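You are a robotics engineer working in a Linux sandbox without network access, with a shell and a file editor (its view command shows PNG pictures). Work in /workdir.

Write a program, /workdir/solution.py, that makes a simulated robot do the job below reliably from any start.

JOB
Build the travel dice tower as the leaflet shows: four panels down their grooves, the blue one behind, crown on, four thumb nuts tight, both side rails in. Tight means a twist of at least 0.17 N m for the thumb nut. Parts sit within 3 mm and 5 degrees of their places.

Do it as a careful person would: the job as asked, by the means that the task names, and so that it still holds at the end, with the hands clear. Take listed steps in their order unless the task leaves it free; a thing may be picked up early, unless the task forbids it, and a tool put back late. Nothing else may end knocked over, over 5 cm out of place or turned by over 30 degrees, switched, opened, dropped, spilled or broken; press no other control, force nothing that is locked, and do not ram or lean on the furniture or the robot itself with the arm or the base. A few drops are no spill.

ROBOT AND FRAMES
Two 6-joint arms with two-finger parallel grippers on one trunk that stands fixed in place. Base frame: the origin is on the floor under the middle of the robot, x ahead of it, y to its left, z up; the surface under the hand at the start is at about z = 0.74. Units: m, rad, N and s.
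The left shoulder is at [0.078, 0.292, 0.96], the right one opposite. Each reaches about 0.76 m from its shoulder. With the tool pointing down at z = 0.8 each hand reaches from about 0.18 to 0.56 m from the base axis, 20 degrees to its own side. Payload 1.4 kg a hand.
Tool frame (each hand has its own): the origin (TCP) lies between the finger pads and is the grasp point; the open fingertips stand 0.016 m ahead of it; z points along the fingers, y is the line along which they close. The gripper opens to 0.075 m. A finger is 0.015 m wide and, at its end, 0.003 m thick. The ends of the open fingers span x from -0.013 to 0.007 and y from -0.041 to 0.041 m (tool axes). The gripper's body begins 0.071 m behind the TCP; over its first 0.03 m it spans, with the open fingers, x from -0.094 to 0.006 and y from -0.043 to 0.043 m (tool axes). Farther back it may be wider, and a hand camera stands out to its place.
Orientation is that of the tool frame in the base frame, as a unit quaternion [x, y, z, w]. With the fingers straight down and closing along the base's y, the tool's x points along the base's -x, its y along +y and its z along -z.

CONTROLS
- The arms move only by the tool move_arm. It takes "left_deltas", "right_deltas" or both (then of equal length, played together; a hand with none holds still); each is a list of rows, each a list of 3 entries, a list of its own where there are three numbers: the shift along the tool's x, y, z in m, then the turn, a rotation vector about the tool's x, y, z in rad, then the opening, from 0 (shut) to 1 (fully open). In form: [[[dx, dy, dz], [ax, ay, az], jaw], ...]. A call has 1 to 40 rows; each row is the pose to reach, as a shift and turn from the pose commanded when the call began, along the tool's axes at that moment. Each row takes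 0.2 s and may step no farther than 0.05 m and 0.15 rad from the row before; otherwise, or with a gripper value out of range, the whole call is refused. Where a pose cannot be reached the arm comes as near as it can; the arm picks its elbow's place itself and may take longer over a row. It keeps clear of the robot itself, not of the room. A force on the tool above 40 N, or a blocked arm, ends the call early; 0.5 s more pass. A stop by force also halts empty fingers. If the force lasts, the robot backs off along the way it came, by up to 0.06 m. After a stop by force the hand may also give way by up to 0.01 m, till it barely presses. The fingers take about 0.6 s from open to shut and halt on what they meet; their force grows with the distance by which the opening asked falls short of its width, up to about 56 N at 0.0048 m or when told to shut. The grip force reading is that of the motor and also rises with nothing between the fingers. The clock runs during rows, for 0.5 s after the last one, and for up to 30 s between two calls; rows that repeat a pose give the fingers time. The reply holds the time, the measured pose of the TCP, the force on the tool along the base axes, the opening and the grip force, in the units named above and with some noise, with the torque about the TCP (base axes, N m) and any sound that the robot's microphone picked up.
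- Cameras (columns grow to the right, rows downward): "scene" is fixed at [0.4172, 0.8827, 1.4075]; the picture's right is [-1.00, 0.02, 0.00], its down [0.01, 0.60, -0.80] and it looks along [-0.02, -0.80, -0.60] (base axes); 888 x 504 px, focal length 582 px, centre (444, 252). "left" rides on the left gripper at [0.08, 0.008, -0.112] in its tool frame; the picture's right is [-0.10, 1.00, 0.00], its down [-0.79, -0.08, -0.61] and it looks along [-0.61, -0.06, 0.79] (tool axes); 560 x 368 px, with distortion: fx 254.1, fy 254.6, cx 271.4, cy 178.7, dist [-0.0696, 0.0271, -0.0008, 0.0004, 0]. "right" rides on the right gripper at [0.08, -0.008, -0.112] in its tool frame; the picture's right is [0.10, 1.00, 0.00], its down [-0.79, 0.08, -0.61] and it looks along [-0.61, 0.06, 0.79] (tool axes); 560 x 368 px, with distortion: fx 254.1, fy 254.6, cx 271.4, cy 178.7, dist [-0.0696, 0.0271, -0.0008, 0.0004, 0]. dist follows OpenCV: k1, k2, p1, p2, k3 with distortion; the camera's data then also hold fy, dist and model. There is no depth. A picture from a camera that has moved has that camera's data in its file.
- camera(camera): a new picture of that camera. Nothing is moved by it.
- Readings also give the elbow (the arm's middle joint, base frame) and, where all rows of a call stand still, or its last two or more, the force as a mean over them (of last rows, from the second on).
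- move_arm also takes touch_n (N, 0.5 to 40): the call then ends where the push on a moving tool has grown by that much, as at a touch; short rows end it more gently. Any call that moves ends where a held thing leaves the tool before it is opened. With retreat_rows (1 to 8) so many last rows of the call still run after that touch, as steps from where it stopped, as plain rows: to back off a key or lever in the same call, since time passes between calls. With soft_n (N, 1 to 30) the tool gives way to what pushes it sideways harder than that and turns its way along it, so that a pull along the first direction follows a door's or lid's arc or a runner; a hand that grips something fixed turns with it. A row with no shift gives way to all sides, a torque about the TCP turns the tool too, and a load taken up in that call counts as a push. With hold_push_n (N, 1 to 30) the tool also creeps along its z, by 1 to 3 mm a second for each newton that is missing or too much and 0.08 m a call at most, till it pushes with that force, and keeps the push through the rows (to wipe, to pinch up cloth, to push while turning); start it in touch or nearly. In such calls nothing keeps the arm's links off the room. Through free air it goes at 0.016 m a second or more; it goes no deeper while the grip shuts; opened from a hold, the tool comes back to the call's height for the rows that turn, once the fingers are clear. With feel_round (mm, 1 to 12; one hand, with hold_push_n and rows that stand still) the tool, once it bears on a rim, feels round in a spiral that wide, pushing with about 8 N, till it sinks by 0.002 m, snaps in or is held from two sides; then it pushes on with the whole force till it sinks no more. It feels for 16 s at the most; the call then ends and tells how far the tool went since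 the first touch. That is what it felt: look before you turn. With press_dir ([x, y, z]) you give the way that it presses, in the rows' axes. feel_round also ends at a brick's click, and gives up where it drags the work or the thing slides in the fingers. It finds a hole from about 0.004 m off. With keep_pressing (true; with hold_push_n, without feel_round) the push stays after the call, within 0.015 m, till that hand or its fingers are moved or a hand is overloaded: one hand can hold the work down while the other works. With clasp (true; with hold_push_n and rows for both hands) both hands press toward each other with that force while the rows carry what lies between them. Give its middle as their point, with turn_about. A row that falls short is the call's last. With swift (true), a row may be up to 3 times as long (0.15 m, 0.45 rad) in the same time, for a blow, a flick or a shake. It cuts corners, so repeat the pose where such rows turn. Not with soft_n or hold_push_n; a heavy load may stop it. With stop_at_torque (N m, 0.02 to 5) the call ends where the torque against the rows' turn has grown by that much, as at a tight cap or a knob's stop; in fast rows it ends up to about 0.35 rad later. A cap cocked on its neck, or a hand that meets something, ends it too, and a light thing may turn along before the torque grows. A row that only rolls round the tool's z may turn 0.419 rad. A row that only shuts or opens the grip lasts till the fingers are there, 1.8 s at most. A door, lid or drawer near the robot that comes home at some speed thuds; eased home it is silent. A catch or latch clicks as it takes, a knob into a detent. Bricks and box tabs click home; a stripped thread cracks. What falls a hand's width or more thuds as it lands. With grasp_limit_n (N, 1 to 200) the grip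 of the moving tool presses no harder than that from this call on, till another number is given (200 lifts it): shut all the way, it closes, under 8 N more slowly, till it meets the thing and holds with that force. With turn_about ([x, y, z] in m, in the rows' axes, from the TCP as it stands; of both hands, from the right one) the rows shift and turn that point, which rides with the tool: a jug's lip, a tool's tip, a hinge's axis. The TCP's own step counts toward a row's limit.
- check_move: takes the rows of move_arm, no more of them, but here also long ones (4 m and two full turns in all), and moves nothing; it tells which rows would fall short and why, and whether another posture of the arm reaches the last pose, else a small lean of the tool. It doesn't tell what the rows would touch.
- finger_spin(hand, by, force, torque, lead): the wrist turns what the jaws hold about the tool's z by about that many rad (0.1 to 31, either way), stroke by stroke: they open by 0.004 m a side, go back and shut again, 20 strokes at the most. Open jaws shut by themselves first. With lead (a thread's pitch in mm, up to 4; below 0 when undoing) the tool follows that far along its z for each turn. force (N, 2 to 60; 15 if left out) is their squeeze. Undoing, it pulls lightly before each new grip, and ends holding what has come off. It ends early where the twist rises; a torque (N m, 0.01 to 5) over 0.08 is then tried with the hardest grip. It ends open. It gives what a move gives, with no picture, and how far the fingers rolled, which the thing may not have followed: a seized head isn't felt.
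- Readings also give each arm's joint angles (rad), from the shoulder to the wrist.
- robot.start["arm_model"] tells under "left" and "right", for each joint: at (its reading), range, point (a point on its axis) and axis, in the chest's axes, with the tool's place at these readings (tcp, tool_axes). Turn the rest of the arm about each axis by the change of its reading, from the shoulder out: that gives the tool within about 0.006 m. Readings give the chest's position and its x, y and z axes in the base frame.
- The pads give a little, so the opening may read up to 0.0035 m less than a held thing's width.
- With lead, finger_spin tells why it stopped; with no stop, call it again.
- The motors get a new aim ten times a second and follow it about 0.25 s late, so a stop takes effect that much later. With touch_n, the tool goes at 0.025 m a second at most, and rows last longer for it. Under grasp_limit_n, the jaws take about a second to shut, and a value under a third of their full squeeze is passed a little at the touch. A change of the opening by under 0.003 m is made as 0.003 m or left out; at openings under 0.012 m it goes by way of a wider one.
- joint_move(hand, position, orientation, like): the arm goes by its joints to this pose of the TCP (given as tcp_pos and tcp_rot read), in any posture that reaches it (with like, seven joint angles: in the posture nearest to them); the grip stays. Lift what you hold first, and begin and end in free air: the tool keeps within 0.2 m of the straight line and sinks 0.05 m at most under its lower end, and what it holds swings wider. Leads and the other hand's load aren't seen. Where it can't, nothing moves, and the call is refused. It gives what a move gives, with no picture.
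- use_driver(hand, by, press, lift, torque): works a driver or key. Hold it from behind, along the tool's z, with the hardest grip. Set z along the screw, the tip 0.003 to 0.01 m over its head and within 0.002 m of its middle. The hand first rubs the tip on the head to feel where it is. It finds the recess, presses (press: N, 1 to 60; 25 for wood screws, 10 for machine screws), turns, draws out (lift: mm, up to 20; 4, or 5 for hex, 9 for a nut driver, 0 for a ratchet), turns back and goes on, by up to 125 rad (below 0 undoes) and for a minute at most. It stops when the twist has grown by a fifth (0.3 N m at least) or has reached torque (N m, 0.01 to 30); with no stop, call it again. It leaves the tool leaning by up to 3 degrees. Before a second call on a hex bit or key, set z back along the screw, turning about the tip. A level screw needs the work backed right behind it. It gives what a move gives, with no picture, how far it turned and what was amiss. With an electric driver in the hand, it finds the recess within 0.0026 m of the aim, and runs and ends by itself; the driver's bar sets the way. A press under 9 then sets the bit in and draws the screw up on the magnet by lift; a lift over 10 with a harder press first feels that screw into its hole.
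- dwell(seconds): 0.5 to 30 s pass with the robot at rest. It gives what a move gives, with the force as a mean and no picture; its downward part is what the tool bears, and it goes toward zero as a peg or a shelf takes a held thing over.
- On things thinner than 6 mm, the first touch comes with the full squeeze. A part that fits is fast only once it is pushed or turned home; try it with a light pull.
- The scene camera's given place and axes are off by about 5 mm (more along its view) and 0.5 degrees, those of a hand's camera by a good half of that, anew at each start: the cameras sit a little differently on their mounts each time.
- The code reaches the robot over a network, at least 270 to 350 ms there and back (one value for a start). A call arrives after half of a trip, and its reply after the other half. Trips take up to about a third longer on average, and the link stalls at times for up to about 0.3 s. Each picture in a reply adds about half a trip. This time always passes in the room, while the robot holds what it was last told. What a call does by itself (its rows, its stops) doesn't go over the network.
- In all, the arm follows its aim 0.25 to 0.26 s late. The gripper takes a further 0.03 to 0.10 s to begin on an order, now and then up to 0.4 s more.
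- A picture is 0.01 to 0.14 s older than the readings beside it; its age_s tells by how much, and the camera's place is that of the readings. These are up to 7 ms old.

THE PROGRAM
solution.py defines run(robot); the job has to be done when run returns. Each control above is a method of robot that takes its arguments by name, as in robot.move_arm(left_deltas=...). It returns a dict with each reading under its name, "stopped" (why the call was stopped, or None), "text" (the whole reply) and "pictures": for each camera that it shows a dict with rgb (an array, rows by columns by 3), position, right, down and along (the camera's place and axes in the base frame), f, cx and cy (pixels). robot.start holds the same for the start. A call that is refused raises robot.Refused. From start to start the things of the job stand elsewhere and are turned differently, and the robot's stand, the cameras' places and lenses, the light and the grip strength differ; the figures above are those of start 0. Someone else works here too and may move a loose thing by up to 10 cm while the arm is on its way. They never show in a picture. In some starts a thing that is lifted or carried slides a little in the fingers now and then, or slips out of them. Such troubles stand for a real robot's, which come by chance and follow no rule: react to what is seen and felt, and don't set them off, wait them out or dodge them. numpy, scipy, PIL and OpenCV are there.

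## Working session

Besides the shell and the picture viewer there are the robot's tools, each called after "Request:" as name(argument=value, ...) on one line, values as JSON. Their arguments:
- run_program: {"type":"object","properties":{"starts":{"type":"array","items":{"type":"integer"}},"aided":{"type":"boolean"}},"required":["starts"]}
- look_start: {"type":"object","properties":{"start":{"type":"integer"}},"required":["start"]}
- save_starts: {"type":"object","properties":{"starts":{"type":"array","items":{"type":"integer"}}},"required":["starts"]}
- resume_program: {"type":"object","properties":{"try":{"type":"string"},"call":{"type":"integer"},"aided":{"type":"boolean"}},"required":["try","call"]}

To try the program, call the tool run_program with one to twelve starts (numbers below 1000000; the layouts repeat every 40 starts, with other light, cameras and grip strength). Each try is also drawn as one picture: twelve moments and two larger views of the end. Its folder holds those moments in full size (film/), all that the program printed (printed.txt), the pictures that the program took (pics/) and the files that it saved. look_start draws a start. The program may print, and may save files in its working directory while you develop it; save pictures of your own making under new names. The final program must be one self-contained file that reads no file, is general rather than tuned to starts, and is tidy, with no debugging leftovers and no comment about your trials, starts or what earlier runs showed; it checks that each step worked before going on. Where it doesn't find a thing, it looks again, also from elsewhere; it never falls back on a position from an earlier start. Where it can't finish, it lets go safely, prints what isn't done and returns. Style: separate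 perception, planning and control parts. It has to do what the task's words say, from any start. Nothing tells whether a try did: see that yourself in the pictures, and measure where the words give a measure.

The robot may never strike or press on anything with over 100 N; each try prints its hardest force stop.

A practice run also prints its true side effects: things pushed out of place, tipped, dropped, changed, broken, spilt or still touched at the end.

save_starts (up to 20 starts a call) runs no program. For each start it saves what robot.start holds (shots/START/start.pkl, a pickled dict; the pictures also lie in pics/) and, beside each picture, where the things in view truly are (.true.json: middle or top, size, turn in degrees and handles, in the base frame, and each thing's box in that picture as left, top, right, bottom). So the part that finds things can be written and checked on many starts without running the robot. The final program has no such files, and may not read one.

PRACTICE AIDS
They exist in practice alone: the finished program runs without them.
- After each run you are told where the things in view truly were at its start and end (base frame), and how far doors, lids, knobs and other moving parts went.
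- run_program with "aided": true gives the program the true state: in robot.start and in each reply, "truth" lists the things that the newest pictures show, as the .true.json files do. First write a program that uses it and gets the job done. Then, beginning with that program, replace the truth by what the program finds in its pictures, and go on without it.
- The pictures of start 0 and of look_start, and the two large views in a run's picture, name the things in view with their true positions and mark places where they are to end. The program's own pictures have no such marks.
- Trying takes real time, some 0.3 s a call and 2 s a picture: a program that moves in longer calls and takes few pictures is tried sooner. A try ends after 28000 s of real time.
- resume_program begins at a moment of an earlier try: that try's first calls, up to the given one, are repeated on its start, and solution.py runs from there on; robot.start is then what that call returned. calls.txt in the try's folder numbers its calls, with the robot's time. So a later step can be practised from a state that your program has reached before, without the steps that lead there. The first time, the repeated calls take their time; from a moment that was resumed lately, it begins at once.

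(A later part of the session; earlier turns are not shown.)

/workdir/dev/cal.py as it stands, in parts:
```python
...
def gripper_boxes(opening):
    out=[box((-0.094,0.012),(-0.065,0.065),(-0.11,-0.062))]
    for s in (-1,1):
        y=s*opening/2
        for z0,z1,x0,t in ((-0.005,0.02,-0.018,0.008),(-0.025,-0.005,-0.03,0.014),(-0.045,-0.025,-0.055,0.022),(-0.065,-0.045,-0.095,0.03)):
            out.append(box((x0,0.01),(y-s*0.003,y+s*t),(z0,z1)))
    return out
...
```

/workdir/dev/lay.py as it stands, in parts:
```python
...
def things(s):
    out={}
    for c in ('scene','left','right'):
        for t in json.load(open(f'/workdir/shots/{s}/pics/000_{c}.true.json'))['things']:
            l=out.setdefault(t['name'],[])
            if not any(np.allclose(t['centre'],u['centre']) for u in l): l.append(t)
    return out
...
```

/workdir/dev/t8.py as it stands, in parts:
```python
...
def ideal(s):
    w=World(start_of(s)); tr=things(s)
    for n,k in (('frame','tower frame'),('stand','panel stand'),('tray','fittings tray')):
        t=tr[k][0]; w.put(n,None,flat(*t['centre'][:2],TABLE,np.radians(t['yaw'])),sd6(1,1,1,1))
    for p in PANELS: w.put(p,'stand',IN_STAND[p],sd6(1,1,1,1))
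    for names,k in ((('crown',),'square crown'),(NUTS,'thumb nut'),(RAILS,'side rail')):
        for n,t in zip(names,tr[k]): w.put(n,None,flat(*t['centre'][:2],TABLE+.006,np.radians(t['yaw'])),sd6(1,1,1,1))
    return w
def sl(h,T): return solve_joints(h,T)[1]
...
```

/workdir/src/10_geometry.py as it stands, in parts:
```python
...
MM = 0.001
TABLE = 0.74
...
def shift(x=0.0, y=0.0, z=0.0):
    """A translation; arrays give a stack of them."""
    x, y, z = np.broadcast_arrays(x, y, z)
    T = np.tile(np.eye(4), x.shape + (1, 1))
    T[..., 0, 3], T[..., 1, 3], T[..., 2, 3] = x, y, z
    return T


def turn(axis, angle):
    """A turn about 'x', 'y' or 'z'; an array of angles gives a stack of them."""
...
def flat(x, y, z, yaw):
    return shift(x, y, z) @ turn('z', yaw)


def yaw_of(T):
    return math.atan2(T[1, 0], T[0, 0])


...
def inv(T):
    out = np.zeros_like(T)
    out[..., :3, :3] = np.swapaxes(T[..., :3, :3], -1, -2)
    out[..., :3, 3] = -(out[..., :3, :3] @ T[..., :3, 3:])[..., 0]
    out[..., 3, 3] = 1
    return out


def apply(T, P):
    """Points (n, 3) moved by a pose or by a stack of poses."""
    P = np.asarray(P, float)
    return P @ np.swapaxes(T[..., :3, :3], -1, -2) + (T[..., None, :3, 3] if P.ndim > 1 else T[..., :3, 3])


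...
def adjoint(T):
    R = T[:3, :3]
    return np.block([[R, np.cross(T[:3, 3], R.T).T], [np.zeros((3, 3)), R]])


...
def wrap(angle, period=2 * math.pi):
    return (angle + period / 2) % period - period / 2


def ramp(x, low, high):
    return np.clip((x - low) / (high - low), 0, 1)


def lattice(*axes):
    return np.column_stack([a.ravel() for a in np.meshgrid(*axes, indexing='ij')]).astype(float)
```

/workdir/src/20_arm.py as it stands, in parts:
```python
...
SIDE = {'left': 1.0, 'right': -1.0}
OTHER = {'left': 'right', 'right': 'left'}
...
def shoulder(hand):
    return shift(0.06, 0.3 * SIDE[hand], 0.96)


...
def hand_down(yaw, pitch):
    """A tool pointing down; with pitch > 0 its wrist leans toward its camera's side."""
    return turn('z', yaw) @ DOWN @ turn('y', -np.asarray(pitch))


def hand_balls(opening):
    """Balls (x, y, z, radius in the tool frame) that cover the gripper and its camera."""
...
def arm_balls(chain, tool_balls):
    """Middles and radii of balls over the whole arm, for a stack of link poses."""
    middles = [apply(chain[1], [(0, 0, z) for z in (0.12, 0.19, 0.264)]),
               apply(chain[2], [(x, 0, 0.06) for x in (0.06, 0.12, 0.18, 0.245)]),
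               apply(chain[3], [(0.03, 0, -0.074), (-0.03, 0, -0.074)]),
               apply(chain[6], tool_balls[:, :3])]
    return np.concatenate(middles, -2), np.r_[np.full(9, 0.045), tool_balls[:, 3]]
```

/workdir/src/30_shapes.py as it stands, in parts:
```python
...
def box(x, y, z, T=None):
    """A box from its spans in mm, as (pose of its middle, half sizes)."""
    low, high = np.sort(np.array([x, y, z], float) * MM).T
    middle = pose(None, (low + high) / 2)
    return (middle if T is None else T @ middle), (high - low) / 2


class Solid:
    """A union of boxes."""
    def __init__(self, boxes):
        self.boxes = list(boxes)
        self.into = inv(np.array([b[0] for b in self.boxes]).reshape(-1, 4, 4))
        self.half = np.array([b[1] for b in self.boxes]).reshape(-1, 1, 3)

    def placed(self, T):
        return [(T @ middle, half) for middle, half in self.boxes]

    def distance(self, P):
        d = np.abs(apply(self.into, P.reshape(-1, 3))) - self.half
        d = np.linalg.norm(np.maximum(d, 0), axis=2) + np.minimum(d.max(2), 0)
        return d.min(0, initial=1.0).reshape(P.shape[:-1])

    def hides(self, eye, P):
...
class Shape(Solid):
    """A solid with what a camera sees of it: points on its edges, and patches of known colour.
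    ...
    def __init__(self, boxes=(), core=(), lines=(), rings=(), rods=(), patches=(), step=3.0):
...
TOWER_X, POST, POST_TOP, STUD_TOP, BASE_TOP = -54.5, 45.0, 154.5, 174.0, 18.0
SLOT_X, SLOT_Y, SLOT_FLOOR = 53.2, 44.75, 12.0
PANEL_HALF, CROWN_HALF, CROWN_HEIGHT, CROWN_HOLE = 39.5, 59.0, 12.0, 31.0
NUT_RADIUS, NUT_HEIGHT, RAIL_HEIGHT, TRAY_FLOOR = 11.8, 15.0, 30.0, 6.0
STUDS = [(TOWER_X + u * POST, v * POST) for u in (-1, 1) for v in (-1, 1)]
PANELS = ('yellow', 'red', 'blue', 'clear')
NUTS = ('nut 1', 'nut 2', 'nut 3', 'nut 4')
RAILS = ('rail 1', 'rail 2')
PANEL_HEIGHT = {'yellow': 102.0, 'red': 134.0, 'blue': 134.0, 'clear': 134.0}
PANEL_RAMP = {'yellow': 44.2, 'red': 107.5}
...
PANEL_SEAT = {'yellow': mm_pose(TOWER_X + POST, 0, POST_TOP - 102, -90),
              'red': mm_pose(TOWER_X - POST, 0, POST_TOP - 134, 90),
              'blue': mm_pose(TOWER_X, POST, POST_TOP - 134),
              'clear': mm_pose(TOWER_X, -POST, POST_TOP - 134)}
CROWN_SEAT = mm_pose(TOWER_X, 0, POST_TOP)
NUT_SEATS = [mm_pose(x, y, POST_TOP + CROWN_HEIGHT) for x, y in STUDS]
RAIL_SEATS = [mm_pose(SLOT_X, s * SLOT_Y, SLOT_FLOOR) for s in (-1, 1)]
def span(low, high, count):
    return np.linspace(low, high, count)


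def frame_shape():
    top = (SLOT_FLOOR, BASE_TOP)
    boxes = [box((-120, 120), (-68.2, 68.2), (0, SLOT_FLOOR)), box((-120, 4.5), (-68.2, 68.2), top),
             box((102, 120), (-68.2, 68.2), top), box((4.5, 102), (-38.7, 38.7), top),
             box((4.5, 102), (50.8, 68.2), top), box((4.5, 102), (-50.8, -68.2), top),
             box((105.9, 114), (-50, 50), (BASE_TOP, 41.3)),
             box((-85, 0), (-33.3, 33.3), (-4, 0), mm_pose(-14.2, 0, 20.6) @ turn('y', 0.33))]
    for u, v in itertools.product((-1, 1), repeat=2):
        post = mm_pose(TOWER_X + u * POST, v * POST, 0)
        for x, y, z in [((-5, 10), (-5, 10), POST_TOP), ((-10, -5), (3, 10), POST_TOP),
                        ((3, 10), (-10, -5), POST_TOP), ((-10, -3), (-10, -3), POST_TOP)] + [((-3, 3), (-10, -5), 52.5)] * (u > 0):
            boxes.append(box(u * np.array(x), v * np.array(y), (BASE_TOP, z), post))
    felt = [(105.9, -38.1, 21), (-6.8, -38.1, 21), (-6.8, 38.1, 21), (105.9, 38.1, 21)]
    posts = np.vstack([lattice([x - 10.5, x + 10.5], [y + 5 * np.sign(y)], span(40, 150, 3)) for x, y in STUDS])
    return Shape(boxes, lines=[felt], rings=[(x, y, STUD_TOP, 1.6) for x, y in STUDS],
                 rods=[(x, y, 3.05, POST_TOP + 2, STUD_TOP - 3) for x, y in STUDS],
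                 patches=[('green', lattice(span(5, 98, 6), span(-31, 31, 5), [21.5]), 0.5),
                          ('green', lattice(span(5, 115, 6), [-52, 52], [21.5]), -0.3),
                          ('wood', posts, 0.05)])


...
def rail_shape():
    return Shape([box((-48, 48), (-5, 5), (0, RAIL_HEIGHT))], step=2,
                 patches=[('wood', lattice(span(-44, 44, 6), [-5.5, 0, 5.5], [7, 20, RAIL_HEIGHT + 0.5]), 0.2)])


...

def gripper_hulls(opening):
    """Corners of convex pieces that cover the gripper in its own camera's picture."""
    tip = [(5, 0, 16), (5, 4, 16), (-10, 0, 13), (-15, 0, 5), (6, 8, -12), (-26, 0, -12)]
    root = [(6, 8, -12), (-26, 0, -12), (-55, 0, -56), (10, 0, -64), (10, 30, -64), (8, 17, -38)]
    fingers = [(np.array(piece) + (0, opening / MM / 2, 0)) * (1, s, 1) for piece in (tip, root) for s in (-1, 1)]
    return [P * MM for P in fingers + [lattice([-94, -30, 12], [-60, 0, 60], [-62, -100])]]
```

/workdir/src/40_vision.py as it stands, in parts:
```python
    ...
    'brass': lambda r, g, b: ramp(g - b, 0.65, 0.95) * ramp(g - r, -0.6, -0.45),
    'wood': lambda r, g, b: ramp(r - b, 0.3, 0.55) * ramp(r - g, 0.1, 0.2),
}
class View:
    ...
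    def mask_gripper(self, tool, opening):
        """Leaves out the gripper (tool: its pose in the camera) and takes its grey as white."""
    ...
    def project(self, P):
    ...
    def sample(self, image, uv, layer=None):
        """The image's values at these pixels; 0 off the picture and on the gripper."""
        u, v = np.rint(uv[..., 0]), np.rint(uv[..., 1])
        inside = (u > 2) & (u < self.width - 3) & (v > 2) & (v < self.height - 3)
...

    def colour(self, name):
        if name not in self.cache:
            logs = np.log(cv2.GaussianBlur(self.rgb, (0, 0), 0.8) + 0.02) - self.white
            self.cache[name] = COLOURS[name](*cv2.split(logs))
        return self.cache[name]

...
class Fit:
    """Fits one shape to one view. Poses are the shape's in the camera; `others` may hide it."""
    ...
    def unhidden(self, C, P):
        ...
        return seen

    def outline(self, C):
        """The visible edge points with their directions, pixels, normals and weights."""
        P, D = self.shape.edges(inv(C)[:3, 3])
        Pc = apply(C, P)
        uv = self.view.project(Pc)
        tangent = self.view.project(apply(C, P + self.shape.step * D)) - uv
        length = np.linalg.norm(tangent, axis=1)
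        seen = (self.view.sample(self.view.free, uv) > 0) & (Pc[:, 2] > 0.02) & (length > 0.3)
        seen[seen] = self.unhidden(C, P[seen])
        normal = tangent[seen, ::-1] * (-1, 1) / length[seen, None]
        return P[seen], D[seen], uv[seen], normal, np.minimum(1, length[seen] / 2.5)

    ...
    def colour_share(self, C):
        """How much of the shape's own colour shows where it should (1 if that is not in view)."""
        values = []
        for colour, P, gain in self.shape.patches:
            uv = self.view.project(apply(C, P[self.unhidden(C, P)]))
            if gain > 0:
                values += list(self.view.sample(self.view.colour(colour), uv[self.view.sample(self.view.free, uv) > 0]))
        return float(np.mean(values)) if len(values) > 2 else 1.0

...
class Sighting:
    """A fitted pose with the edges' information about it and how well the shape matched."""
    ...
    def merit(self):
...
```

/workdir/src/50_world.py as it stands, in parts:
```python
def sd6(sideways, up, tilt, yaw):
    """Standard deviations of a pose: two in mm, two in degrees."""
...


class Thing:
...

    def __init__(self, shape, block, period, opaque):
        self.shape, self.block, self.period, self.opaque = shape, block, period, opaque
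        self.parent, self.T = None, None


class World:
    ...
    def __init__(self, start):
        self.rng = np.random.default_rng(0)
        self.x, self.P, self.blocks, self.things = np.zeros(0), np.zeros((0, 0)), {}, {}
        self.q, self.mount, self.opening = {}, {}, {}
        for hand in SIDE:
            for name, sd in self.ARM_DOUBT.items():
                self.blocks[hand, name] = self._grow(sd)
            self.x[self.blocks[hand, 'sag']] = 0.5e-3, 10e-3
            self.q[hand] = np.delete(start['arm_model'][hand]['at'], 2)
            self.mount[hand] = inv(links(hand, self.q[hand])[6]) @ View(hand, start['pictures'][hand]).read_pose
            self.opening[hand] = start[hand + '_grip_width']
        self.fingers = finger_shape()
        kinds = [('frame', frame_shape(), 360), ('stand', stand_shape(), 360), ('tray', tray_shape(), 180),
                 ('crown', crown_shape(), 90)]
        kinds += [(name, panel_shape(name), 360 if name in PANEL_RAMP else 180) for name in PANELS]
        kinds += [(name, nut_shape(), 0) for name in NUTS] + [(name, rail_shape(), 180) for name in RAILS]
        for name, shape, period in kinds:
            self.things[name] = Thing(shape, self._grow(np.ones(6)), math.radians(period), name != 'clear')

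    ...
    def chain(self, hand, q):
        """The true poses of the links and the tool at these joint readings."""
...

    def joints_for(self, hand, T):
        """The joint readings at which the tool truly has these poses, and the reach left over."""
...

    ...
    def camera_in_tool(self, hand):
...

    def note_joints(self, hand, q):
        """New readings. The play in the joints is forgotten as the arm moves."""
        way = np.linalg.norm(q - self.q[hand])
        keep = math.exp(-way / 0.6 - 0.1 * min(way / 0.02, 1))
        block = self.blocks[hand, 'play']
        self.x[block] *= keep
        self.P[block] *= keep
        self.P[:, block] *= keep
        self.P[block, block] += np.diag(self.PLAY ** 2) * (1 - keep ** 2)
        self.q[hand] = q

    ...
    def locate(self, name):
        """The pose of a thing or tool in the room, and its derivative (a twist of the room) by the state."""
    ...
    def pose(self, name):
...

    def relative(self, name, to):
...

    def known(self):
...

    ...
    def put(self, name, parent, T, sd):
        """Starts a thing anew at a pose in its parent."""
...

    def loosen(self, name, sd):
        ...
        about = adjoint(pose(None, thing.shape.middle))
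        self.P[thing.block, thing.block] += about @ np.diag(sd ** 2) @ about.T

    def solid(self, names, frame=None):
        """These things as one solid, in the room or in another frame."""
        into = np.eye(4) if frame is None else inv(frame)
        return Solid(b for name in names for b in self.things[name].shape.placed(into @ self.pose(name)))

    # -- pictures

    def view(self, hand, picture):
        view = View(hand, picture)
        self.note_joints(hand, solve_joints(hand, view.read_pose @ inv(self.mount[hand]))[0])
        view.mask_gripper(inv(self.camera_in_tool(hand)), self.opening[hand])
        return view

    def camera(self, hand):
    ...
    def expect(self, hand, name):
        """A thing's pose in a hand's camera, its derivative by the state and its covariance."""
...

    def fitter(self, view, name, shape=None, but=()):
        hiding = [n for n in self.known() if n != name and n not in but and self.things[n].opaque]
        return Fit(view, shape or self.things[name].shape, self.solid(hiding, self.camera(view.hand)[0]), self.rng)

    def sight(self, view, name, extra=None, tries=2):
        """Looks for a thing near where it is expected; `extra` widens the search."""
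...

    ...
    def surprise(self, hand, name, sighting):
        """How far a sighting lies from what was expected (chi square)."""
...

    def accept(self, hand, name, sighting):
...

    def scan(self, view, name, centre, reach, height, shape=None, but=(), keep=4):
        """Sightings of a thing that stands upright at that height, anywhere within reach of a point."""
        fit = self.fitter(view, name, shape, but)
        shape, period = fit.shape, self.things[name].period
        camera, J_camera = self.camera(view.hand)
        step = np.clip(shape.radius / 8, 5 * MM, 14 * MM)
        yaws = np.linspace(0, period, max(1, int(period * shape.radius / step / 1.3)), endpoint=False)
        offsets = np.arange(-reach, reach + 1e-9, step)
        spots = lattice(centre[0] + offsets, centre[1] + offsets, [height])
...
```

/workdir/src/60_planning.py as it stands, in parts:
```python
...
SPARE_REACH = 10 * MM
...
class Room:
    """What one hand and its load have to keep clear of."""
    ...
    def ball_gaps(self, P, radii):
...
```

View /workdir/v/m.png

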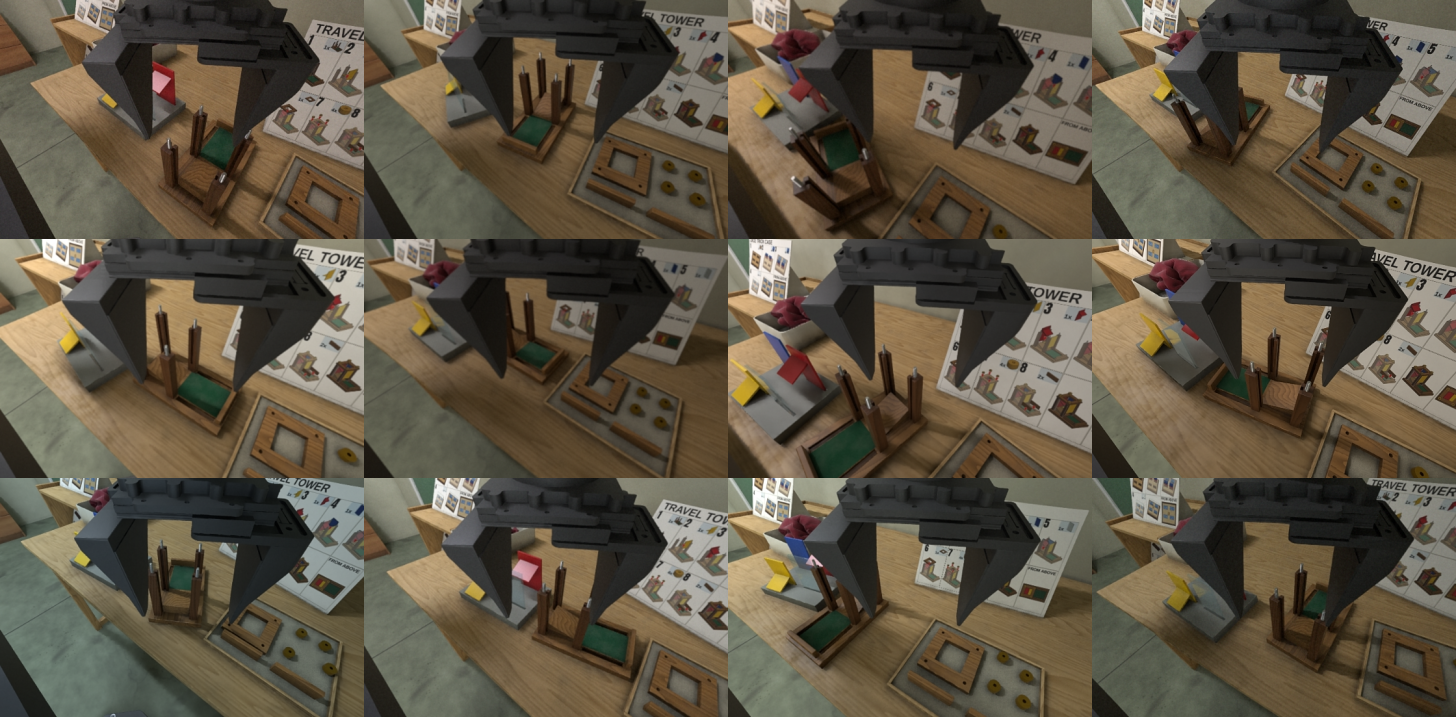

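```bash
cd /workdir && python - <<'E'
def sub(f,a,b,n=1):
    s=open(f).read(); assert a in s,(f,a); open(f,'w').write(s.replace(a,b,n))
f='src/30_shapes.py'
sub(f,'''    return Shape(boxes, lines=[felt], rings=''','''    studs = [box((x - 2.1, x + 2.1), (y - 2.1, y + 2.1), (POST_TOP, STUD_TOP - 1)) for x, y in STUDS]
    return Shape(boxes, core=studs, lines=[felt], rings=''')
sub(f,'''    return Shape([box((-48, 48), (-5, 5), (0, RAIL_HEIGHT))], step=2,
                 patches=[('wood', lattice(span(-44, 44, 6), [-5.5, 0, 5.5], [7, 20, RAIL_HEIGHT + 0.5]), 0.2)])
''','''    faces = lattice(span(-44, 44, 6), [-5.5, 0, 5.5], [10, 20, RAIL_HEIGHT + 0.5])
    return Shape([box((-48, 48), (-5, 5), (0, RAIL_HEIGHT))], step=2, patches=[('wood', faces, 0.4)])
''')
sub(f,'''def gripper_hulls(opening):''','''def gripper_boxes(opening, T):
    """Boxes that hide what lies behind a gripper from the other hand's camera."""
    half = opening / MM / 2
    boxes = [box((-96, 10), (-48, 48), (-68, -210), T), box((10, 115), (-25, 25), (-92, -150), T)]
    for s in (-1, 1):
        for x, out, z in [((-14, 7), 6, (0, 17)), ((-26, 7), 10, (-16, 0)), ((-42, 9), 18, (-38, -16)), ((-60, 11), 30, (-68, -38))]:
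            boxes.append(box(x, (s * (half - 0.5), s * (half + out)), z, T))
    return boxes


def gripper_hulls(opening):''')
f='src/40_vision.py'
sub(f,"'wood': lambda r, g, b: ramp(r - b, 0.3, 0.55) * ramp(r - g, 0.1, 0.2),","'wood': lambda r, g, b: ramp(r - b, 0.24, 0.4) * ramp(r - g, 0.07, 0.14),")
sub(f,'''    def colour(self, name):''','''    def shows(self, P):
        """Whether points (in the camera) fall on the free part of the picture."""
        return (self.sample(self.free, self.project(P)) > 0) & (P[..., 2] > 0.02)

    def colour(self, name):''')
sub(f,"seen = (self.view.sample(self.view.free, uv) > 0) & (Pc[:, 2] > 0.02) & (length > 0.3)","seen = self.view.shows(Pc) & (length > 0.3)")
sub(f,'''        values = []
        for colour, P, gain in self.shape.patches:
            uv = self.view.project(apply(C, P[self.unhidden(C, P)]))
            if gain > 0:
                values += list(self.view.sample(self.view.colour(colour), uv[self.view.sample(self.view.free, uv) > 0]))
''','''        values = []
        for colour, P, gain in self.shape.patches:
            P = apply(C, P[self.unhidden(C, P)])
            if gain > 0:
                values += list(self.view.sample(self.view.colour(colour), self.view.project(P[self.view.shows(P)])))
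''')
f='src/50_world.py'
sub(f,"        self.q, self.mount, self.opening = {}, {}, {}\n","        self.q, self.mount, self.opening, self.latest, self.table_edge = {}, {}, {}, {}, None\n")
sub(f,'''    def note_joints(self, hand, q):
        """New readings. The play in the joints is forgotten as the arm moves."""
        way = np.linalg.norm(q - self.q[hand])
''','''    def note_joints(self, hand, q, detour=0.0):
        """New readings. The play in the joints is forgotten as the arm moves."""
        way = max(np.linalg.norm(q - self.q[hand]), detour)
''')
sub(f,'''        view.mask_gripper(inv(self.camera_in_tool(hand)), self.opening[hand])
''','''        view.mask_gripper(inv(self.camera_in_tool(hand)), self.opening[hand])
        self.latest[hand] = view
''')
sub(f,'''    def fitter(self, view, name, shape=None, but=()):
        hiding = [n for n in self.known() if n != name and n not in but and self.things[n].opaque]
        return Fit(view, shape or self.things[name].shape, self.solid(hiding, self.camera(view.hand)[0]), self.rng)
''','''    def screens(self, hand, but=(), frame=None):
        """All that can hide things from a hand's camera, as one solid."""
        other, into = OTHER[hand], np.eye(4) if frame is None else inv(frame)
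        boxes = gripper_boxes(self.opening[other], into @ self.pose(other))
        for name in self.known():
            if name not in but and self.things[name].opaque:
                boxes += self.things[name].shape.placed(into @ self.pose(name))
        return Solid(boxes)

    def fitter(self, view, name, shape=None):
        others = self.screens(view.hand, [name], self.camera(view.hand)[0])
        return Fit(view, shape or self.things[name].shape, others, self.rng)
''')
s=open(f).read(); i=s.index('    def solid(self'); j=s.index('    # -- pictures')
s=s[:i]+'''    def hand_over(self, name, parent, sd):
        """Gives a thing a new parent, where it is."""
        self.put(name, parent, self.relative(name, parent), sd)

    def forget(self, name):
        self.things[name].parent = self.things[name].T = None

    def doubt(self, name, to, point):
        """The standard deviation (m) of where a point of one thing lies in another."""
        (T, J), (_, J_to) = self.locate(name), self.locate(to)
        J = (adjoint(inv(T @ pose(None, point))) @ (J - J_to))[:3]
        return math.sqrt(np.linalg.eigvalsh(J @ self.P @ J.T)[-1])

'''+s[j:]
i=s.index('    def scan(self'); 
s=s[:i]+'''    def recognise(self, view, name, wider=()):
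        """Corrects a thing's pose from a view. True: seen. False: missing. None: it can't show."""
        thing = self.things[name]
        if self.fitter(view, name).outline(self.expect(view.hand, name)[0])[4].sum() < 25:
            return None
        for extra in (None, *wider):
            seen = self.sight(view, name, extra)
            if seen is None or seen.merit() < thing.merit + 0.08 * (extra is not None):
                continue
            if self.surprise(view.hand, name, seen) > 40:
                if not wider:
                    continue
                self.loosen(name, wider[0] if extra is None else extra)
            if self.surprise(view.hand, name, seen) < 60:
                self.accept(view.hand, name, seen)
                return True
        return False

    def scan(self, view, name, centre, reach, height, shape=None, keep=4):
        """Sightings of a thing that stands upright at that height, anywhere within reach of a point."""
        fit = self.fitter(view, name, shape)
        shape, period = fit.shape, self.things[name].period
        camera, J_camera = self.camera(view.hand)
        step = np.clip(shape.radius / 8, 5 * MM, 14 * MM)
        offsets = np.arange(-reach, reach + 1e-9, step)
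        spots = lattice(centre[0] + offsets, centre[1] + offsets, [height])
        body = np.vstack([shape.middle, (shape.corners + shape.middle) / 2])
        spots = spots[view.shows(apply(inv(camera), spots[:, None] + body)).mean(1) > 0.3]
        if not len(spots):
            return []
        places, scores = [], []
        for yaw in np.linspace(0, period, max(1, int(period * shape.radius / step / 1.3)), endpoint=False):
            typical = inv(camera) @ flat(*spots.mean(0), yaw)
            scores.append(Fit(view, shape, Solid([]), self.rng).scores(
                typical, inv(camera) @ flat(*spots.T, yaw), 2.5 if step < 9 * MM else 4, 70))
            places.append(np.column_stack([spots, np.full(len(spots), yaw)]))
        places, scores, found = np.vstack(places), np.concatenate(scores), []
        for _ in range(keep):
            place = places[scores.argmax()]
            scores[(np.linalg.norm(places[:, :2] - place[:2], axis=1) < 3 * step)
                   & (np.abs(wrap(places[:, 3] - place[3], period or 1)) < 0.35)] = -1
            T = flat(*place)
            J = adjoint(inv(T)) @ J_camera
            cov = J @ self.P @ J.T + np.diag(sd6(0.7 * step / MM, 0.5, 0.2, math.degrees(0.7 * step / shape.radius)) ** 2)
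            seen = fit.best(inv(camera) @ T, cov)
            if seen and seen.merit() > 0.3:
                found.append(max(seen, fit.best(seen.C, 0.2 * cov) or seen, key=Sighting.merit))
        return sorted(found, key=Sighting.merit, reverse=True)

    def adopt(self, hand, name, sighting, height):
        """Takes a sighting of a thing that stands upright at that height as its first."""
        T = self.camera(hand)[0] @ sighting.C
        self.put(name, None, flat(T[0, 3], T[1, 3], height, yaw_of(T)), sd6(30, 0.3, 0.1, 10))
        self.accept(hand, name, sighting)

    def find_table_edge(self, view, front, y):
        """Follows the wood from the things' front toward the robot, as far as it shows."""
        camera = self.camera(view.hand)[0]
        screens, edge = self.screens(view.hand), front
        for x in np.arange(front, 0.15, -3 * MM):
            P = lattice([x], y + np.linspace(-0.15, 0.15, 30), [TABLE + MM])
            P = apply(inv(camera), P[~screens.hides(camera[:3, 3], P)])
            P = P[view.shows(P)]
            if len(P) >= 6 and view.sample(view.colour('wood'), view.project(P)).mean() > 0.5:
                edge = x
            elif edge - x > 0.015:
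                break
        self.table_edge = min(edge, self.table_edge or edge)
'''
s=s.replace('''    def __init__(self, shape, block, period, opaque):
        self.shape, self.block, self.period, self.opaque = shape, block, period, opaque
''','''    def __init__(self, shape, block, period, opaque):
        self.shape, self.block, self.period, self.opaque = shape, block, period, opaque
        self.merit = 0.5 if opaque else 0.35
''')
open(f,'w').write(s)
E
cat >> src/60_planning.py <<'E'


def choose_view(world, hand, groups, distances, unlike=(), count=1500):
    """Joint readings from which a hand's camera sees each group of points well.

    `unlike` holds earlier places of a camera, which the new one should differ from.
    """
    rng, view, room = world.rng, world.latest[hand], Room(world, hand)
    middle = np.mean([P.mean(0) for P in groups], 0)
    toward = middle - shoulder(hand)[:3, 3]
    yaw = math.atan2(toward[1], toward[0]) + rng.uniform(-1.5, 1.5, count)
    T = hand_down(yaw, rng.uniform(-0.5, 1.3, count)) @ turn('x', rng.uniform(-0.6, 0.6, count))
    ray = np.column_stack([rng.uniform(-0.25, 0.25, count), rng.uniform(-0.42, -0.2, count), np.ones(count)])
    aimed = apply(world.camera_in_tool(hand), ray * rng.uniform(*distances, (count, 1)))
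    T[:, :3, 3] = middle - (T[:, :3, :3] @ aimed[..., None])[..., 0]
    q, slack = world.joints_for(hand, T)
    T, q = T[slack > SPARE_REACH][:250], q[slack > SPARE_REACH][:250]
    free = room.gaps(q) > 22 * MM if len(q) else []
    screens, ranked = world.screens(hand), []
    for camera, joints in zip(T[free][:60] @ world.camera_in_tool(hand), q[free][:60]):
        eye, score = camera[:3, 3], -0.1 * np.linalg.norm(joints - world.q[hand])
        for P in groups:
            seen = view.shows(apply(inv(camera), P))
            seen[seen] = ~screens.hides(eye, P[seen])
            score += math.log(seen.mean() + 0.01) / len(groups)
        way = (eye - middle) / np.linalg.norm(eye - middle)
        score -= 0.6 * math.log(np.linalg.norm(eye - middle)) + 2 * max(0, 0.35 - way[2])
        for earlier in unlike:
            score -= ramp(way @ (earlier - middle) / np.linalg.norm(earlier - middle), 0.7, 1.0)
        ranked.append((score, joints))
    return [joints for _, joints in sorted(ranked, key=lambda entry: -entry[0])[:4]]


def marks_of(world, name, near=None, reach=0.07, count=50):
    """Some points on a thing's edges, in the room; with `near`, those round that point."""
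    P = apply(world.pose(name), world.things[name].shape.points)
    if near is not None:
        away = np.linalg.norm(P - near, axis=1)
        P = P[away <= max(reach, np.sort(away)[min(count, len(P) - 1)])]
    return P[world.rng.permutation(len(P))[:count]]


# ---------------------------------------------------------------------- grips

def kind_of(name):
    return 'panel' if name in PANELS else name.split()[0]


WIDTH = {'panel': 5 * MM, 'crown': 28 * MM, 'nut': 23.4 * MM, 'rail': 10 * MM, 'frame': 20 * MM}
MARGIN = {'panel': 22 * MM, 'crown': 20 * MM, 'nut': 18 * MM, 'rail': 20 * MM, 'frame': 22 * MM}


def over_tips(pitch):
    """How far the TCP lies above the fingertips' lowest corner."""
    return (16 * np.cos(pitch) + np.maximum(10 * np.sin(pitch), -5 * np.sin(pitch))) * MM


def grips_for(name):
    """Tool poses in a part's own axes, and what each costs against the plainest one."""
    kind, halves, quarters = kind_of(name), [0, math.pi], np.arange(4) * math.pi / 2
    if kind == 'panel':
        x, yaw, pitch = lattice(span(-28, 28, 9) * MM, halves, np.arange(-0.9, 1.25, 0.1)).T
        G = shift(x, 0, PANEL_HEIGHT[name] * MM - 23 * MM + over_tips(pitch)) @ hand_down(yaw, pitch)
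    elif kind == 'crown':
        bar, x, yaw, pitch = lattice(quarters, [0.0], halves, np.arange(-0.3, 0.65, 0.1)).T
        G = turn('z', bar) @ shift(x, POST * MM, 2 * MM + over_tips(pitch)) @ hand_down(yaw, pitch)
    elif kind == 'rail':
        x, yaw, pitch = lattice(span(-30, 30, 7) * MM, halves, np.arange(-0.7, 0.85, 0.1)).T
        G = shift(x, 0, 11 * MM + over_tips(pitch)) @ hand_down(yaw, pitch)
    else:
        stud, yaw, pitch = lattice(range(4), quarters, np.arange(-0.45, 0.95, 0.15)).T
        u, v = np.array(STUDS)[stud.astype(int)].T * MM
        G = shift(u, v, (POST_TOP - 22) * MM) @ hand_down(yaw, pitch)
        x = 4 * np.abs(u + 0.0095) + 0.02 * np.abs(np.cos(yaw) < 0.5)
    return G, 0.008 * np.abs(pitch) + 0.15 * np.abs(x)


def entering(name, side, reach, across, height, tilt=0.0, yaw=0.0):
    """A panel's or rail's pose against its seat, by the foot's corner that leads.

    That corner lies `reach` mm from the middle toward `side`, `across` mm off the seat's plane and `height` mm
    over the mouth. The other corner is raised by `tilt` and swung outward by `yaw`.
    """
    half, mouth = (PANEL_HALF, PANEL_HEIGHT[name]) if name in PANELS else (RAIL_HALF, BASE_TOP - SLOT_FLOOR)
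    return (shift(side * np.asarray(reach) * MM, np.asarray(across) * MM, (mouth + np.asarray(height)) * MM)
            @ turn('z', -side * np.asarray(yaw)) @ turn('y', side * np.asarray(tilt)) @ shift(-side * half * MM))


def ways_in(name, seat):
    """The ways a part can go to its seat: (seat, leading side, half turned, the poses it passes in the frame)."""
    if name == 'crown':
        return [(seat @ turn('z', k * math.pi / 2), 0, 1, shift(0, 0, [0, 0.03])) for k in range(4)]
    ways = []
    for side, flip in itertools.product((-1, 1), (1,) if name in PANEL_RAMP else (1, -1)):
        if name in PANELS:
            passes = [np.eye(4), entering(name, side, 30, 25 * flip, 9, 0.1, 0.14 * flip),
                      entering(name, side, 31, 0, 9, 0.1, 0.14 * flip), entering(name, side, 44, 0, 0, 0.1)]
        else:
            passes = [np.eye(4), entering(name, side, 40, 0, 20, 0.1)]
        ways.append((seat @ turn('z', (flip < 0) * math.pi), side, flip, np.array(passes)))
    return ways


def built_before(world, name):
    """The tower, in the frame's axes, as it stands when a part's turn comes."""
    seats = {**PANEL_SEAT, 'crown': CROWN_SEAT, **dict(zip(NUTS, NUT_SEATS))}
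    boxes = list(world.things['frame'].shape.boxes)
    for earlier in itertools.takewhile(lambda n: n != name, seats):
        boxes += world.things[earlier].shape.placed(seats[earlier])
    return Solid(boxes)


def rate_pickups(world, hand, name, G):
    """For each grip, how well a part can be taken where it lies (m of reach and room to spare)."""
    T = world.pose(name) @ G
    q, slack = world.joints_for(hand, T)
    slack = np.minimum(slack, world.joints_for(hand, shift(0, 0, 0.045) @ T)[1])
    kind, near = kind_of(name), slack > 0
    if near.any():
        room = Room(world, hand, [name], WIDTH[kind] + MARGIN[kind], partner=False)
        P, radii = arm_balls(world.chain(hand, q[near]), room.balls)
        gaps = room.ball_gaps(P, radii)
        tips = np.r_[np.zeros(9, bool), room.balls[:, 2] > -0.02]
        slack[near] = np.minimum(slack[near], np.minimum(8 * gaps[:, tips].min(1) + 0.03, 3 * gaps[:, ~tips].min(1) - 0.01))
    return slack


def rate_plans(world, hand, name, seat, frames, held=None):
    """For each pose of the frame: the best rating of a part's move, and its grip and way in."""
    G, cost = grips_for(name) if held is None else (held[None], np.zeros(1))
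    rating = np.minimum(rate_pickups(world, hand, name, G) if held is None else np.ones(1), 0.04)
    tower, balls = built_before(world, name), hand_balls(WIDTH[kind_of(name)] + 9 * MM)
    balls = balls[balls[:, 2] < 0] if name == 'crown' else balls
    best, plans = np.full(len(frames), -1.0), [None] * len(frames)
    for way in ways_in(name, seat):
        room = (tower.distance(apply(way[0] @ G, balls[:, :3])) - balls[:, 3]).min(1)
        usable = np.flatnonzero((rating > 0) & (room > 0) | (held is not None))
        if len(usable):
            slack = world.joints_for(hand, frames[:, None, None] @ (way[0] @ way[3])[:, None] @ G[usable])[1].min(1)
            total = np.minimum(slack, np.minimum(rating, 8 * room)[usable])
            pick = (total - 0.5 * cost[usable]).argmax(1)
            for k, g in enumerate(pick):
                if total[k, g] - 0.5 * cost[usable[g]] > best[k]:
                    best[k], plans[k] = total[k, g] - 0.5 * cost[usable[g]], (G[usable[g]], way[:3])
    return best, plans


def nut_grip(yaw, pitch):
    return shift(0, 0, 3.5 * MM + over_tips(pitch)) @ hand_down(yaw, pitch)


def rate_turning(world, hand, nuts, pitches=(0.0, 0.2, 0.4, 0.6)):
    """For poses of a nut: the reach left over in a quarter turn, for each pitch and each middle yaw."""
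    yaws = np.arange(24) * math.pi / 12
    pitch, yaw = lattice(pitches, yaws).T
    slack = world.joints_for(hand, shift(*(nuts[:, :3, 3] + (0, 0, 0.008)).T)[:, None] @ nut_grip(yaw, pitch))[1]
    slack = slack.reshape(len(nuts), len(pitches), len(yaws))
    return np.min([np.roll(slack, k, 2) for k in range(-3, 4)], 0)


# ---------------------------------------------------------------------- the frame's place

FRAME_RIM = np.vstack([lattice(span(-120, 120, 13), [-68, 68], [8]), lattice([-120, 120], span(-68, 68, 8), [8])]) * MM


def frame_room(world, frames):
    """The free space round the frame's base at these poses."""
    boxes = [b for name in ('stand', 'tray') for b in world.things[name].shape.placed(world.pose(name))]
    return Solid(boxes).distance(apply(frames, FRAME_RIM)).min(-1)


def rate_frames(world, frames):
    """The reach left over in the hardest step of the job, for these poses of the frame."""
    ratings = [rate_plans(world, 'left', name, PANEL_SEAT[name], frames)[0] for name in PANELS]
    ratings.append(rate_plans(world, 'right', 'crown', CROWN_SEAT, frames)[0])
    ratings += [rate_plans(world, 'right', name, seat, frames)[0] for name, seat in zip(RAILS, RAIL_SEATS)]
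    for seat in NUT_SEATS:
        left, right = (rate_turning(world, hand, frames @ seat).max((1, 2)) for hand in SIDE)
        ratings.append(np.minimum(np.maximum(left - 0.005, right), 0.025 + 0.1 * np.clip(right, 0, 0.03)))
    return np.min(ratings, 0) + 0.1 * np.mean(ratings, 0)


def choose_frame_place(world):
    """A place between stand and tray, near the table's edge, from which all steps are in reach."""
    middle = (world.pose('stand')[1, 3] + world.pose('tray')[1, 3]) / 2
    back, y, yaw = lattice([0, 0.03], middle + np.arange(-0.04, 0.07, 0.012), np.radians(np.arange(-120, -59, 10))).T
    frames = flat(0 * y, y, TABLE, yaw)
    frames[:, 0, 3] = max(world.table_edge + 4 * MM, 0.225) + back - apply(frames, FRAME_RIM)[..., 0].min(1)
    room = frame_room(world, frames)
    frames = frames[room >= min(15 * MM, np.sort(room)[-5])]
    return frames[rate_frames(world, frames).argmax()]


def frame_way(world, goal):
    """Poses that take the frame to the goal: to a spot with room, round, and on."""
    start = world.pose('frame')
    a, b = (np.array([T[0, 3], T[1, 3], yaw_of(T)]) for T in (start, goal))
    b[2] = a[2] + wrap(b[2] - a[2])
    middle = (world.pose('stand')[1, 3] + world.pose('tray')[1, 3]) / 2
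    spots = lattice(world.table_edge + np.arange(0.11, 0.3, 0.02), middle + np.arange(-0.03, 0.05, 0.006))
    spots = spots[spots[:, 0] > 0.3]
    best = -np.inf, None
    for stations in [[a, b]] + [[a, (*spot, a[2] + lead * (b[2] - a[2])), (*spot, b[2] - 0.15 * (b[2] - a[2])), b]
                                for spot in spots for lead in (0, 0.3)]:
        legs = [np.linspace(p, r, int(np.linalg.norm((r - p) * (1, 1, 0.12)) / 0.01) + 2)[1:]
                for p, r in zip(np.array(stations), np.array(stations)[1:])]
        x, y, yaw = np.vstack(legs).T
        frames = flat(x, y, TABLE, yaw)
        room = np.minimum(frame_room(world, frames), apply(frames, FRAME_RIM)[..., 0].min(1) - max(world.table_edge - 0.02, 0.2))
        score = -np.sum(ramp(-room, -0.025, 0.01) ** 3) - 0.02 * len(frames) - 1.0 * x.max()
        best = max(best, (score, frames), key=lambda entry: entry[0])
    return best[1]


def choose_frame_grip(world, way):
    """The hand and the grip on a post that take the frame farthest along its way, and how far."""
    G, cost = grips_for('frame')
    balls = hand_balls(WIDTH['frame'] + MARGIN['frame'])
    clear = (world.things['frame'].shape.distance(apply(G, balls[:, :3])) - balls[:, 3]).min(1) > 4 * MM
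    G, cost, options = G[clear], cost[clear], []
    poses = np.concatenate([world.pose('frame')[None], way])
    for hand in SIDE:
        room = Room(world, hand, ['frame'], WIDTH['frame'], partner=False)
        q, slack = world.joints_for(hand, shift(0, 0, 0.02) @ poses[:, None] @ G)
        for g in np.flatnonzero((slack[0] > SPARE_REACH) & (rate_pickups(world, hand, 'frame', G) > 5 * MM)):
            fine = (slack[:, g] > SPARE_REACH) & (room.gaps(q[:, g]) > 0.015)
            count = np.argmin(np.r_[fine, False]) - 1
            options.append((count - 150 * cost[g], hand, G[g], count))
    return max(options, key=lambda option: option[0], default=(0, None, None, 0))[1:]
E
sed -i 's/^NUT_RADIUS, NUT_HEIGHT, RAIL_HEIGHT, TRAY_FLOOR = 11.8, 15.0, 30.0, 6.0/NUT_RADIUS, NUT_HEIGHT, RAIL_HALF, RAIL_HEIGHT, TRAY_FLOOR = 11.8, 15.0, 48.0, 30.0, 6.0/; s/box((-48, 48), (-5, 5)/box((-RAIL_HALF, RAIL_HALF), (-5, 5)/' src/30_shapes.py
cat > dev/t9.py <<'E'
exec(open('/workdir/dev/t8.py').read().split("def sl(")[0])
for s in map(int,sys.argv[1:]):
    w=ideal(s); w.table_edge=w.pose('tray')[0,3]-.205; t0=time.time()
    F=choose_frame_place(w); t1=time.time()
    txt='%2d F %.3f %.3f %4d r%3d |'%(s,F[0,3],F[1,3],np.degrees(yaw_of(F)),1000*rate_frames(w,F[None])[0])
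    for n,h,S in [(n,'left',PANEL_SEAT[n]) for n in PANELS]+[('crown','right',CROWN_SEAT)]+[(n,'right',S) for n,S in zip(RAILS,RAIL_SEATS)]:
        r,p=rate_plans(w,h,n,S,F[None]); G=p[0][0] if p[0] else np.eye(4)
        txt+=' %s %2d p%3d'%(n[:2],1000*r[0],np.degrees(np.arcsin(G[2,0]))*-1)
    t2=time.time(); legs=[]
    for k in range(5):
        way=frame_way(w,F); h,G,c=choose_frame_grip(w,way); legs.append('%s %d/%d gap%d'%(h and h[0],c,len(way),1000*frame_room(w,way).min()))
        if c<=0: break
        w.things['frame'].T=way[c-1]
        if c==len(way): break
    print(txt,legs,'%.1fs %.1fs'%(t1-t0,time.time()-t2),flush=True)
E
cd dev; (python t9.py $(seq 0 19) > /tmp/a.txt 2>&1 & python t9.py $(seq 20 39) > /tmp/b.txt 2>&1; wait); cat /tmp/a.txt /tmp/b.txt
```

```text
 0 F 0.350 0.124  -80 r 21 | ye 34 p 17 re 23 p 11 bl 19 p-22 cl 37 p 22 cr 27 p 34 ra 36 p 34 ra 18 p 34 ['l 19/19 gap17'] 1.2s 0.4s
 1 F 0.293 -0.006  -90 r 31 | ye 38 p 17 re 38 p 22 bl 38 p 22 cl 38 p 17 cr 35 p 34 ra 37 p 34 ra 37 p 34 ['r 26/26 gap9'] 1.0s 0.3s
 2 F 0.397 -0.053 -100 r  5 | ye 14 p 22 re 20 p 34 bl  3 p-22 cl 22 p 45 cr 39 p 11 ra 17 p 34 ra 19 p 22 ['r 20/26 gap22', 'r 6/6 gap23'] 1.2s 0.6s
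 3 F 0.372 0.087  -90 r 19 | ye 22 p 17 re 18 p  5 bl 20 p 34 cl 37 p 34 cr 20 p 34 ra 20 p 28 ra 17 p 34 ['l -1/28 gap16'] 1.3s 0.3s
 4 F 0.371 0.048  -80 r 23 | ye 23 p 17 re 22 p 11 bl 23 p 28 cl 33 p 22 cr 28 p 34 ra 21 p 11 ra 20 p-28 ['l 28/28 gap19'] 1.3s 0.4s
 5 F 0.366 -0.015  -90 r 16 | ye 29 p 17 re 20 p 34 bl 13 p 28 cl 27 p 28 cr 33 p 11 ra 20 p 34 ra 21 p 28 ['r -1/27 gap22'] 1.5s 0.3s
 6 F 0.293 0.039  -90 r 31 | ye 39 p 11 re 38 p 17 bl 38 p 28 cl 38 p 17 cr 32 p 34 ra 37 p 28 ra 37 p 34 ['l 12/12 gap27'] 1.5s 0.3s
 7 F 0.293 0.058  -90 r 30 | ye 39 p 11 re 38 p 17 bl 38 p 28 cl 38 p 22 cr 38 p 22 ra 37 p 28 ra 37 p 34 ['l 41/41 gap18'] 1.3s 0.5s
 8 F 0.328 -0.017  -90 r 22 | ye 38 p 17 re 20 p 34 bl 21 p 22 cl 38 p 22 cr 38 p 11 ra 26 p 28 ra 26 p 28 ['l 14/14 gap17'] 1.4s 0.3s
 9 F 0.399 0.120  -70 r 19 | ye 22 p 17 re 22 p 11 bl 18 p 34 cl 30 p 17 cr 24 p 34 ra 23 p 28 ra 17 p-28 ['l 22/22 gap12'] 1.2s 0.4s
10 F 0.293 0.121  -90 r 25 | ye 39 p  5 re 32 p 11 bl 24 p-22 cl 28 p 34 cr 22 p-17 ra 37 p 28 ra 31 p 34 ['l 29/29 gap20'] 1.3s 0.5s
11 F 0.293 -0.030  -90 r 31 | ye 38 p 17 re 38 p 22 bl 38 p 22 cl 38 p 17 cr 38 p 17 ra 37 p 34 ra 37 p 34 ['r 22/22 gap8'] 0.9s 0.3s
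12 F 0.299 -0.024  -90 r 28 | ye 38 p 17 re 27 p 17 bl 25 p 22 cl 38 p 17 cr 29 p  0 ra 32 p 28 ra 32 p 17 ['r 12/16 gap35', 'l 4/4 gap42'] 1.9s 0.5s
13 F 0.387 0.055  -80 r 21 | ye 33 p 17 re 23 p 11 bl 18 p 22 cl 33 p 28 cr 20 p 34 ra 20 p 28 ra 20 p-28 ['l 28/28 gap13'] 1.1s 0.4s
14 F 0.293 0.052  -90 r 29 | ye 39 p 11 re 34 p 22 bl 29 p 22 cl 38 p 17 cr 26 p 34 ra 36 p 17 ra 35 p 28 ['l 25/25 gap14'] 1.1s 0.4s
15 F 0.358 -0.048  -90 r 19 | ye 22 p 17 re 16 p 34 bl 20 p 28 cl 37 p 34 cr 39 p  5 ra 20 p-28 ra 21 p 11 ['r 24/25 gap16', 'l 1/1 gap22'] 1.5s 0.7s
16 F 0.293 -0.012  -90 r 31 | ye 38 p 17 re 31 p 28 bl 29 p 17 cl 38 p 17 cr 32 p 34 ra 37 p 34 ra 37 p 28 ['r 20/37 gap17', 'l 18/18 gap17'] 1.3s 1.0s
17 F 0.402 0.104  -80 r 18 | ye 23 p 17 re 22 p 11 bl 17 p 34 cl 35 p 22 cr 16 p 34 ra 20 p 28 ra 16 p-28 ['l 16/16 gap17'] 1.3s 0.3s
18 F 0.313 -0.039 -100 r 31 | ye 38 p 17 re 38 p 28 bl 36 p 34 cl 38 p 22 cr 33 p 34 ra 37 p 34 ra 37 p 34 ['r 16/16 gap12'] 1.0s 0.3s
19 F 0.293 0.068  -90 r 30 | ye 39 p 11 re 38 p 17 bl 38 p 28 cl 38 p 22 cr 38 p 28 ra 37 p 34 ra 37 p 34 ['l 29/29 gap10'] 1.1s 0.4s
20 F 0.293 0.037  -90 r 31 | ye 39 p 11 re 38 p 17 bl 34 p 22 cl 38 p 17 cr 31 p 34 ra 37 p 28 ra 37 p 28 ['r 29/29 gap20'] 1.5s 0.4s
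21 F 0.342 0.049 -100 r 24 | ye 39 p 11 re 22 p 22 bl 21 p-28 cl 36 p 40 cr 33 p 34 ra 26 p 28 ra 24 p 28 ['l 19/19 gap12'] 1.1s 0.4s
22 F 0.293 0.053  -90 r 29 | ye 39 p 11 re 31 p 17 bl 26 p 28 cl 38 p 17 cr 31 p 34 ra 37 p 34 ra 37 p 34 ['l 17/17 gap17'] 1.1s 0.4s
23 F 0.339 -0.016  -80 r 26 | ye 29 p 17 re 23 p 34 bl 23 p 17 cl 38 p 17 cr 37 p 34 ra 28 p 28 ra 27 p 28 ['l 10/33 gap22', 'l 24/24 gap22'] 1.5s 0.7s
24 F 0.293 0.058  -90 r 30 | ye 39 p 11 re 33 p 17 bl 27 p 34 cl 38 p 22 cr 32 p 34 ra 37 p 34 ra 37 p 34 ['l 9/9 gap17'] 1.2s 0.2s
25 F 0.293 0.028  -90 r 31 | ye 39 p 11 re 38 p 22 bl 38 p 22 cl 38 p 17 cr 38 p 22 ra 37 p 34 ra 37 p 34 ['l 32/34 gap17', 'l 2/2 gap18'] 1.0s 0.6s
26 F 0.336 -0.051 -100 r 21 | ye 34 p 17 re 18 p 34 bl 20 p 34 cl 38 p 28 cr 34 p 28 ra 26 p 34 ra 29 p 28 ['r 22/22 gap14'] 1.3s 0.3s
27 F 0.345 0.077  -80 r 26 | ye 39 p 11 re 29 p 11 bl 23 p 34 cl 38 p 17 cr 31 p 34 ra 25 p 28 ra 23 p 34 ['l 14/14 gap22'] 1.2s 0.3s
28 F 0.293 -0.020  -90 r 31 | ye 38 p 17 re 31 p 28 bl 29 p 17 cl 38 p 17 cr 37 p 34 ra 37 p 34 ra 36 p 22 ['r 20/44 gap21', 'r 25/25 gap24'] 1.6s 0.8s
29 F 0.353 0.084  -90 r 24 | ye 36 p 17 re 22 p 11 bl 21 p-17 cl 37 p 28 cr 30 p 34 ra 27 p 28 ra 24 p 34 ['l 22/33 gap19', 'l 10/10 gap18'] 1.4s 0.7s
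30 F 0.313 0.094  -80 r 25 | ye 39 p 11 re 37 p 17 bl 31 p 28 cl 38 p 17 cr 22 p 34 ra 35 p 17 ra 32 p 28 ['l 4/4 gap20'] 1.6s 0.2s
31 F 0.293 0.042  -90 r 31 | ye 39 p 11 re 38 p 17 bl 38 p 22 cl 38 p 17 cr 34 p 34 ra 37 p 34 ra 37 p 34 ['r 21/45 gap17', 'l 24/26 gap17', 'l 2/2 gap28'] 1.2s 1.1s
32 F 0.397 0.030  -80 r 22 | ye 28 p 17 re 22 p 34 bl 19 p 34 cl 29 p 22 cr 26 p 17 ra 20 p 28 ra 20 p-28 ['l 6/35 gap13', 'l 9/30 gap13', 'l 21/21 gap13'] 1.0s 1.0s
33 F 0.411 0.063  -90 r 13 | ye 23 p 17 re 20 p 34 bl 11 p-28 cl 25 p 22 cr 20 p 28 ra 21 p 28 ra 17 p 34 ['l 10/32 gap15', 'l 25/25 gap15'] 1.0s 0.7s
34 F 0.397 0.069  -90 r 17 | ye 27 p 17 re 25 p 17 bl 14 p-22 cl 27 p 22 cr 19 p 34 ra 20 p 28 ra 18 p 34 ['l 5/22 gap12', 'l 17/17 gap13'] 1.2s 0.6s
35 F 0.387 -0.077 -100 r 13 | ye 10 p 22 re 17 p 28 bl 24 p 63 cl 24 p 45 cr 37 p  5 ra 17 p 34 ra 20 p 28 ['r 13/13 gap14'] 1.0s 0.2s
36 F 0.383 0.010 -100 r 15 | ye 27 p 11 re 24 p 22 bl 12 p-22 cl 27 p 34 cr 25 p 17 ra 21 p 28 ra 21 p 28 ['l -1/28 gap10'] 1.1s 0.3s
37 F 0.293 0.023  -90 r 31 | ye 39 p 11 re 38 p 22 bl 38 p 22 cl 38 p 17 cr 34 p 34 ra 37 p 28 ra 37 p 34 ['r 25/27 gap15', 'l 2/2 gap21'] 1.1s 0.7s
38 F 0.305 -0.020  -90 r 24 | ye 38 p 17 re 21 p 34 bl 22 p 17 cl 38 p 17 cr 32 p 28 ra 31 p 22 ra 31 p 22 ['l 9/9 gap21'] 1.6s 0.3s
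39 F 0.295 0.117  -90 r 23 | ye 35 p 17 re 22 p  5 bl 20 p-22 cl 31 p 34 cr 21 p-17 ra 35 p 22 ra 28 p 34 ['l 29/29 gap12'] 1.3s 0.4s
```

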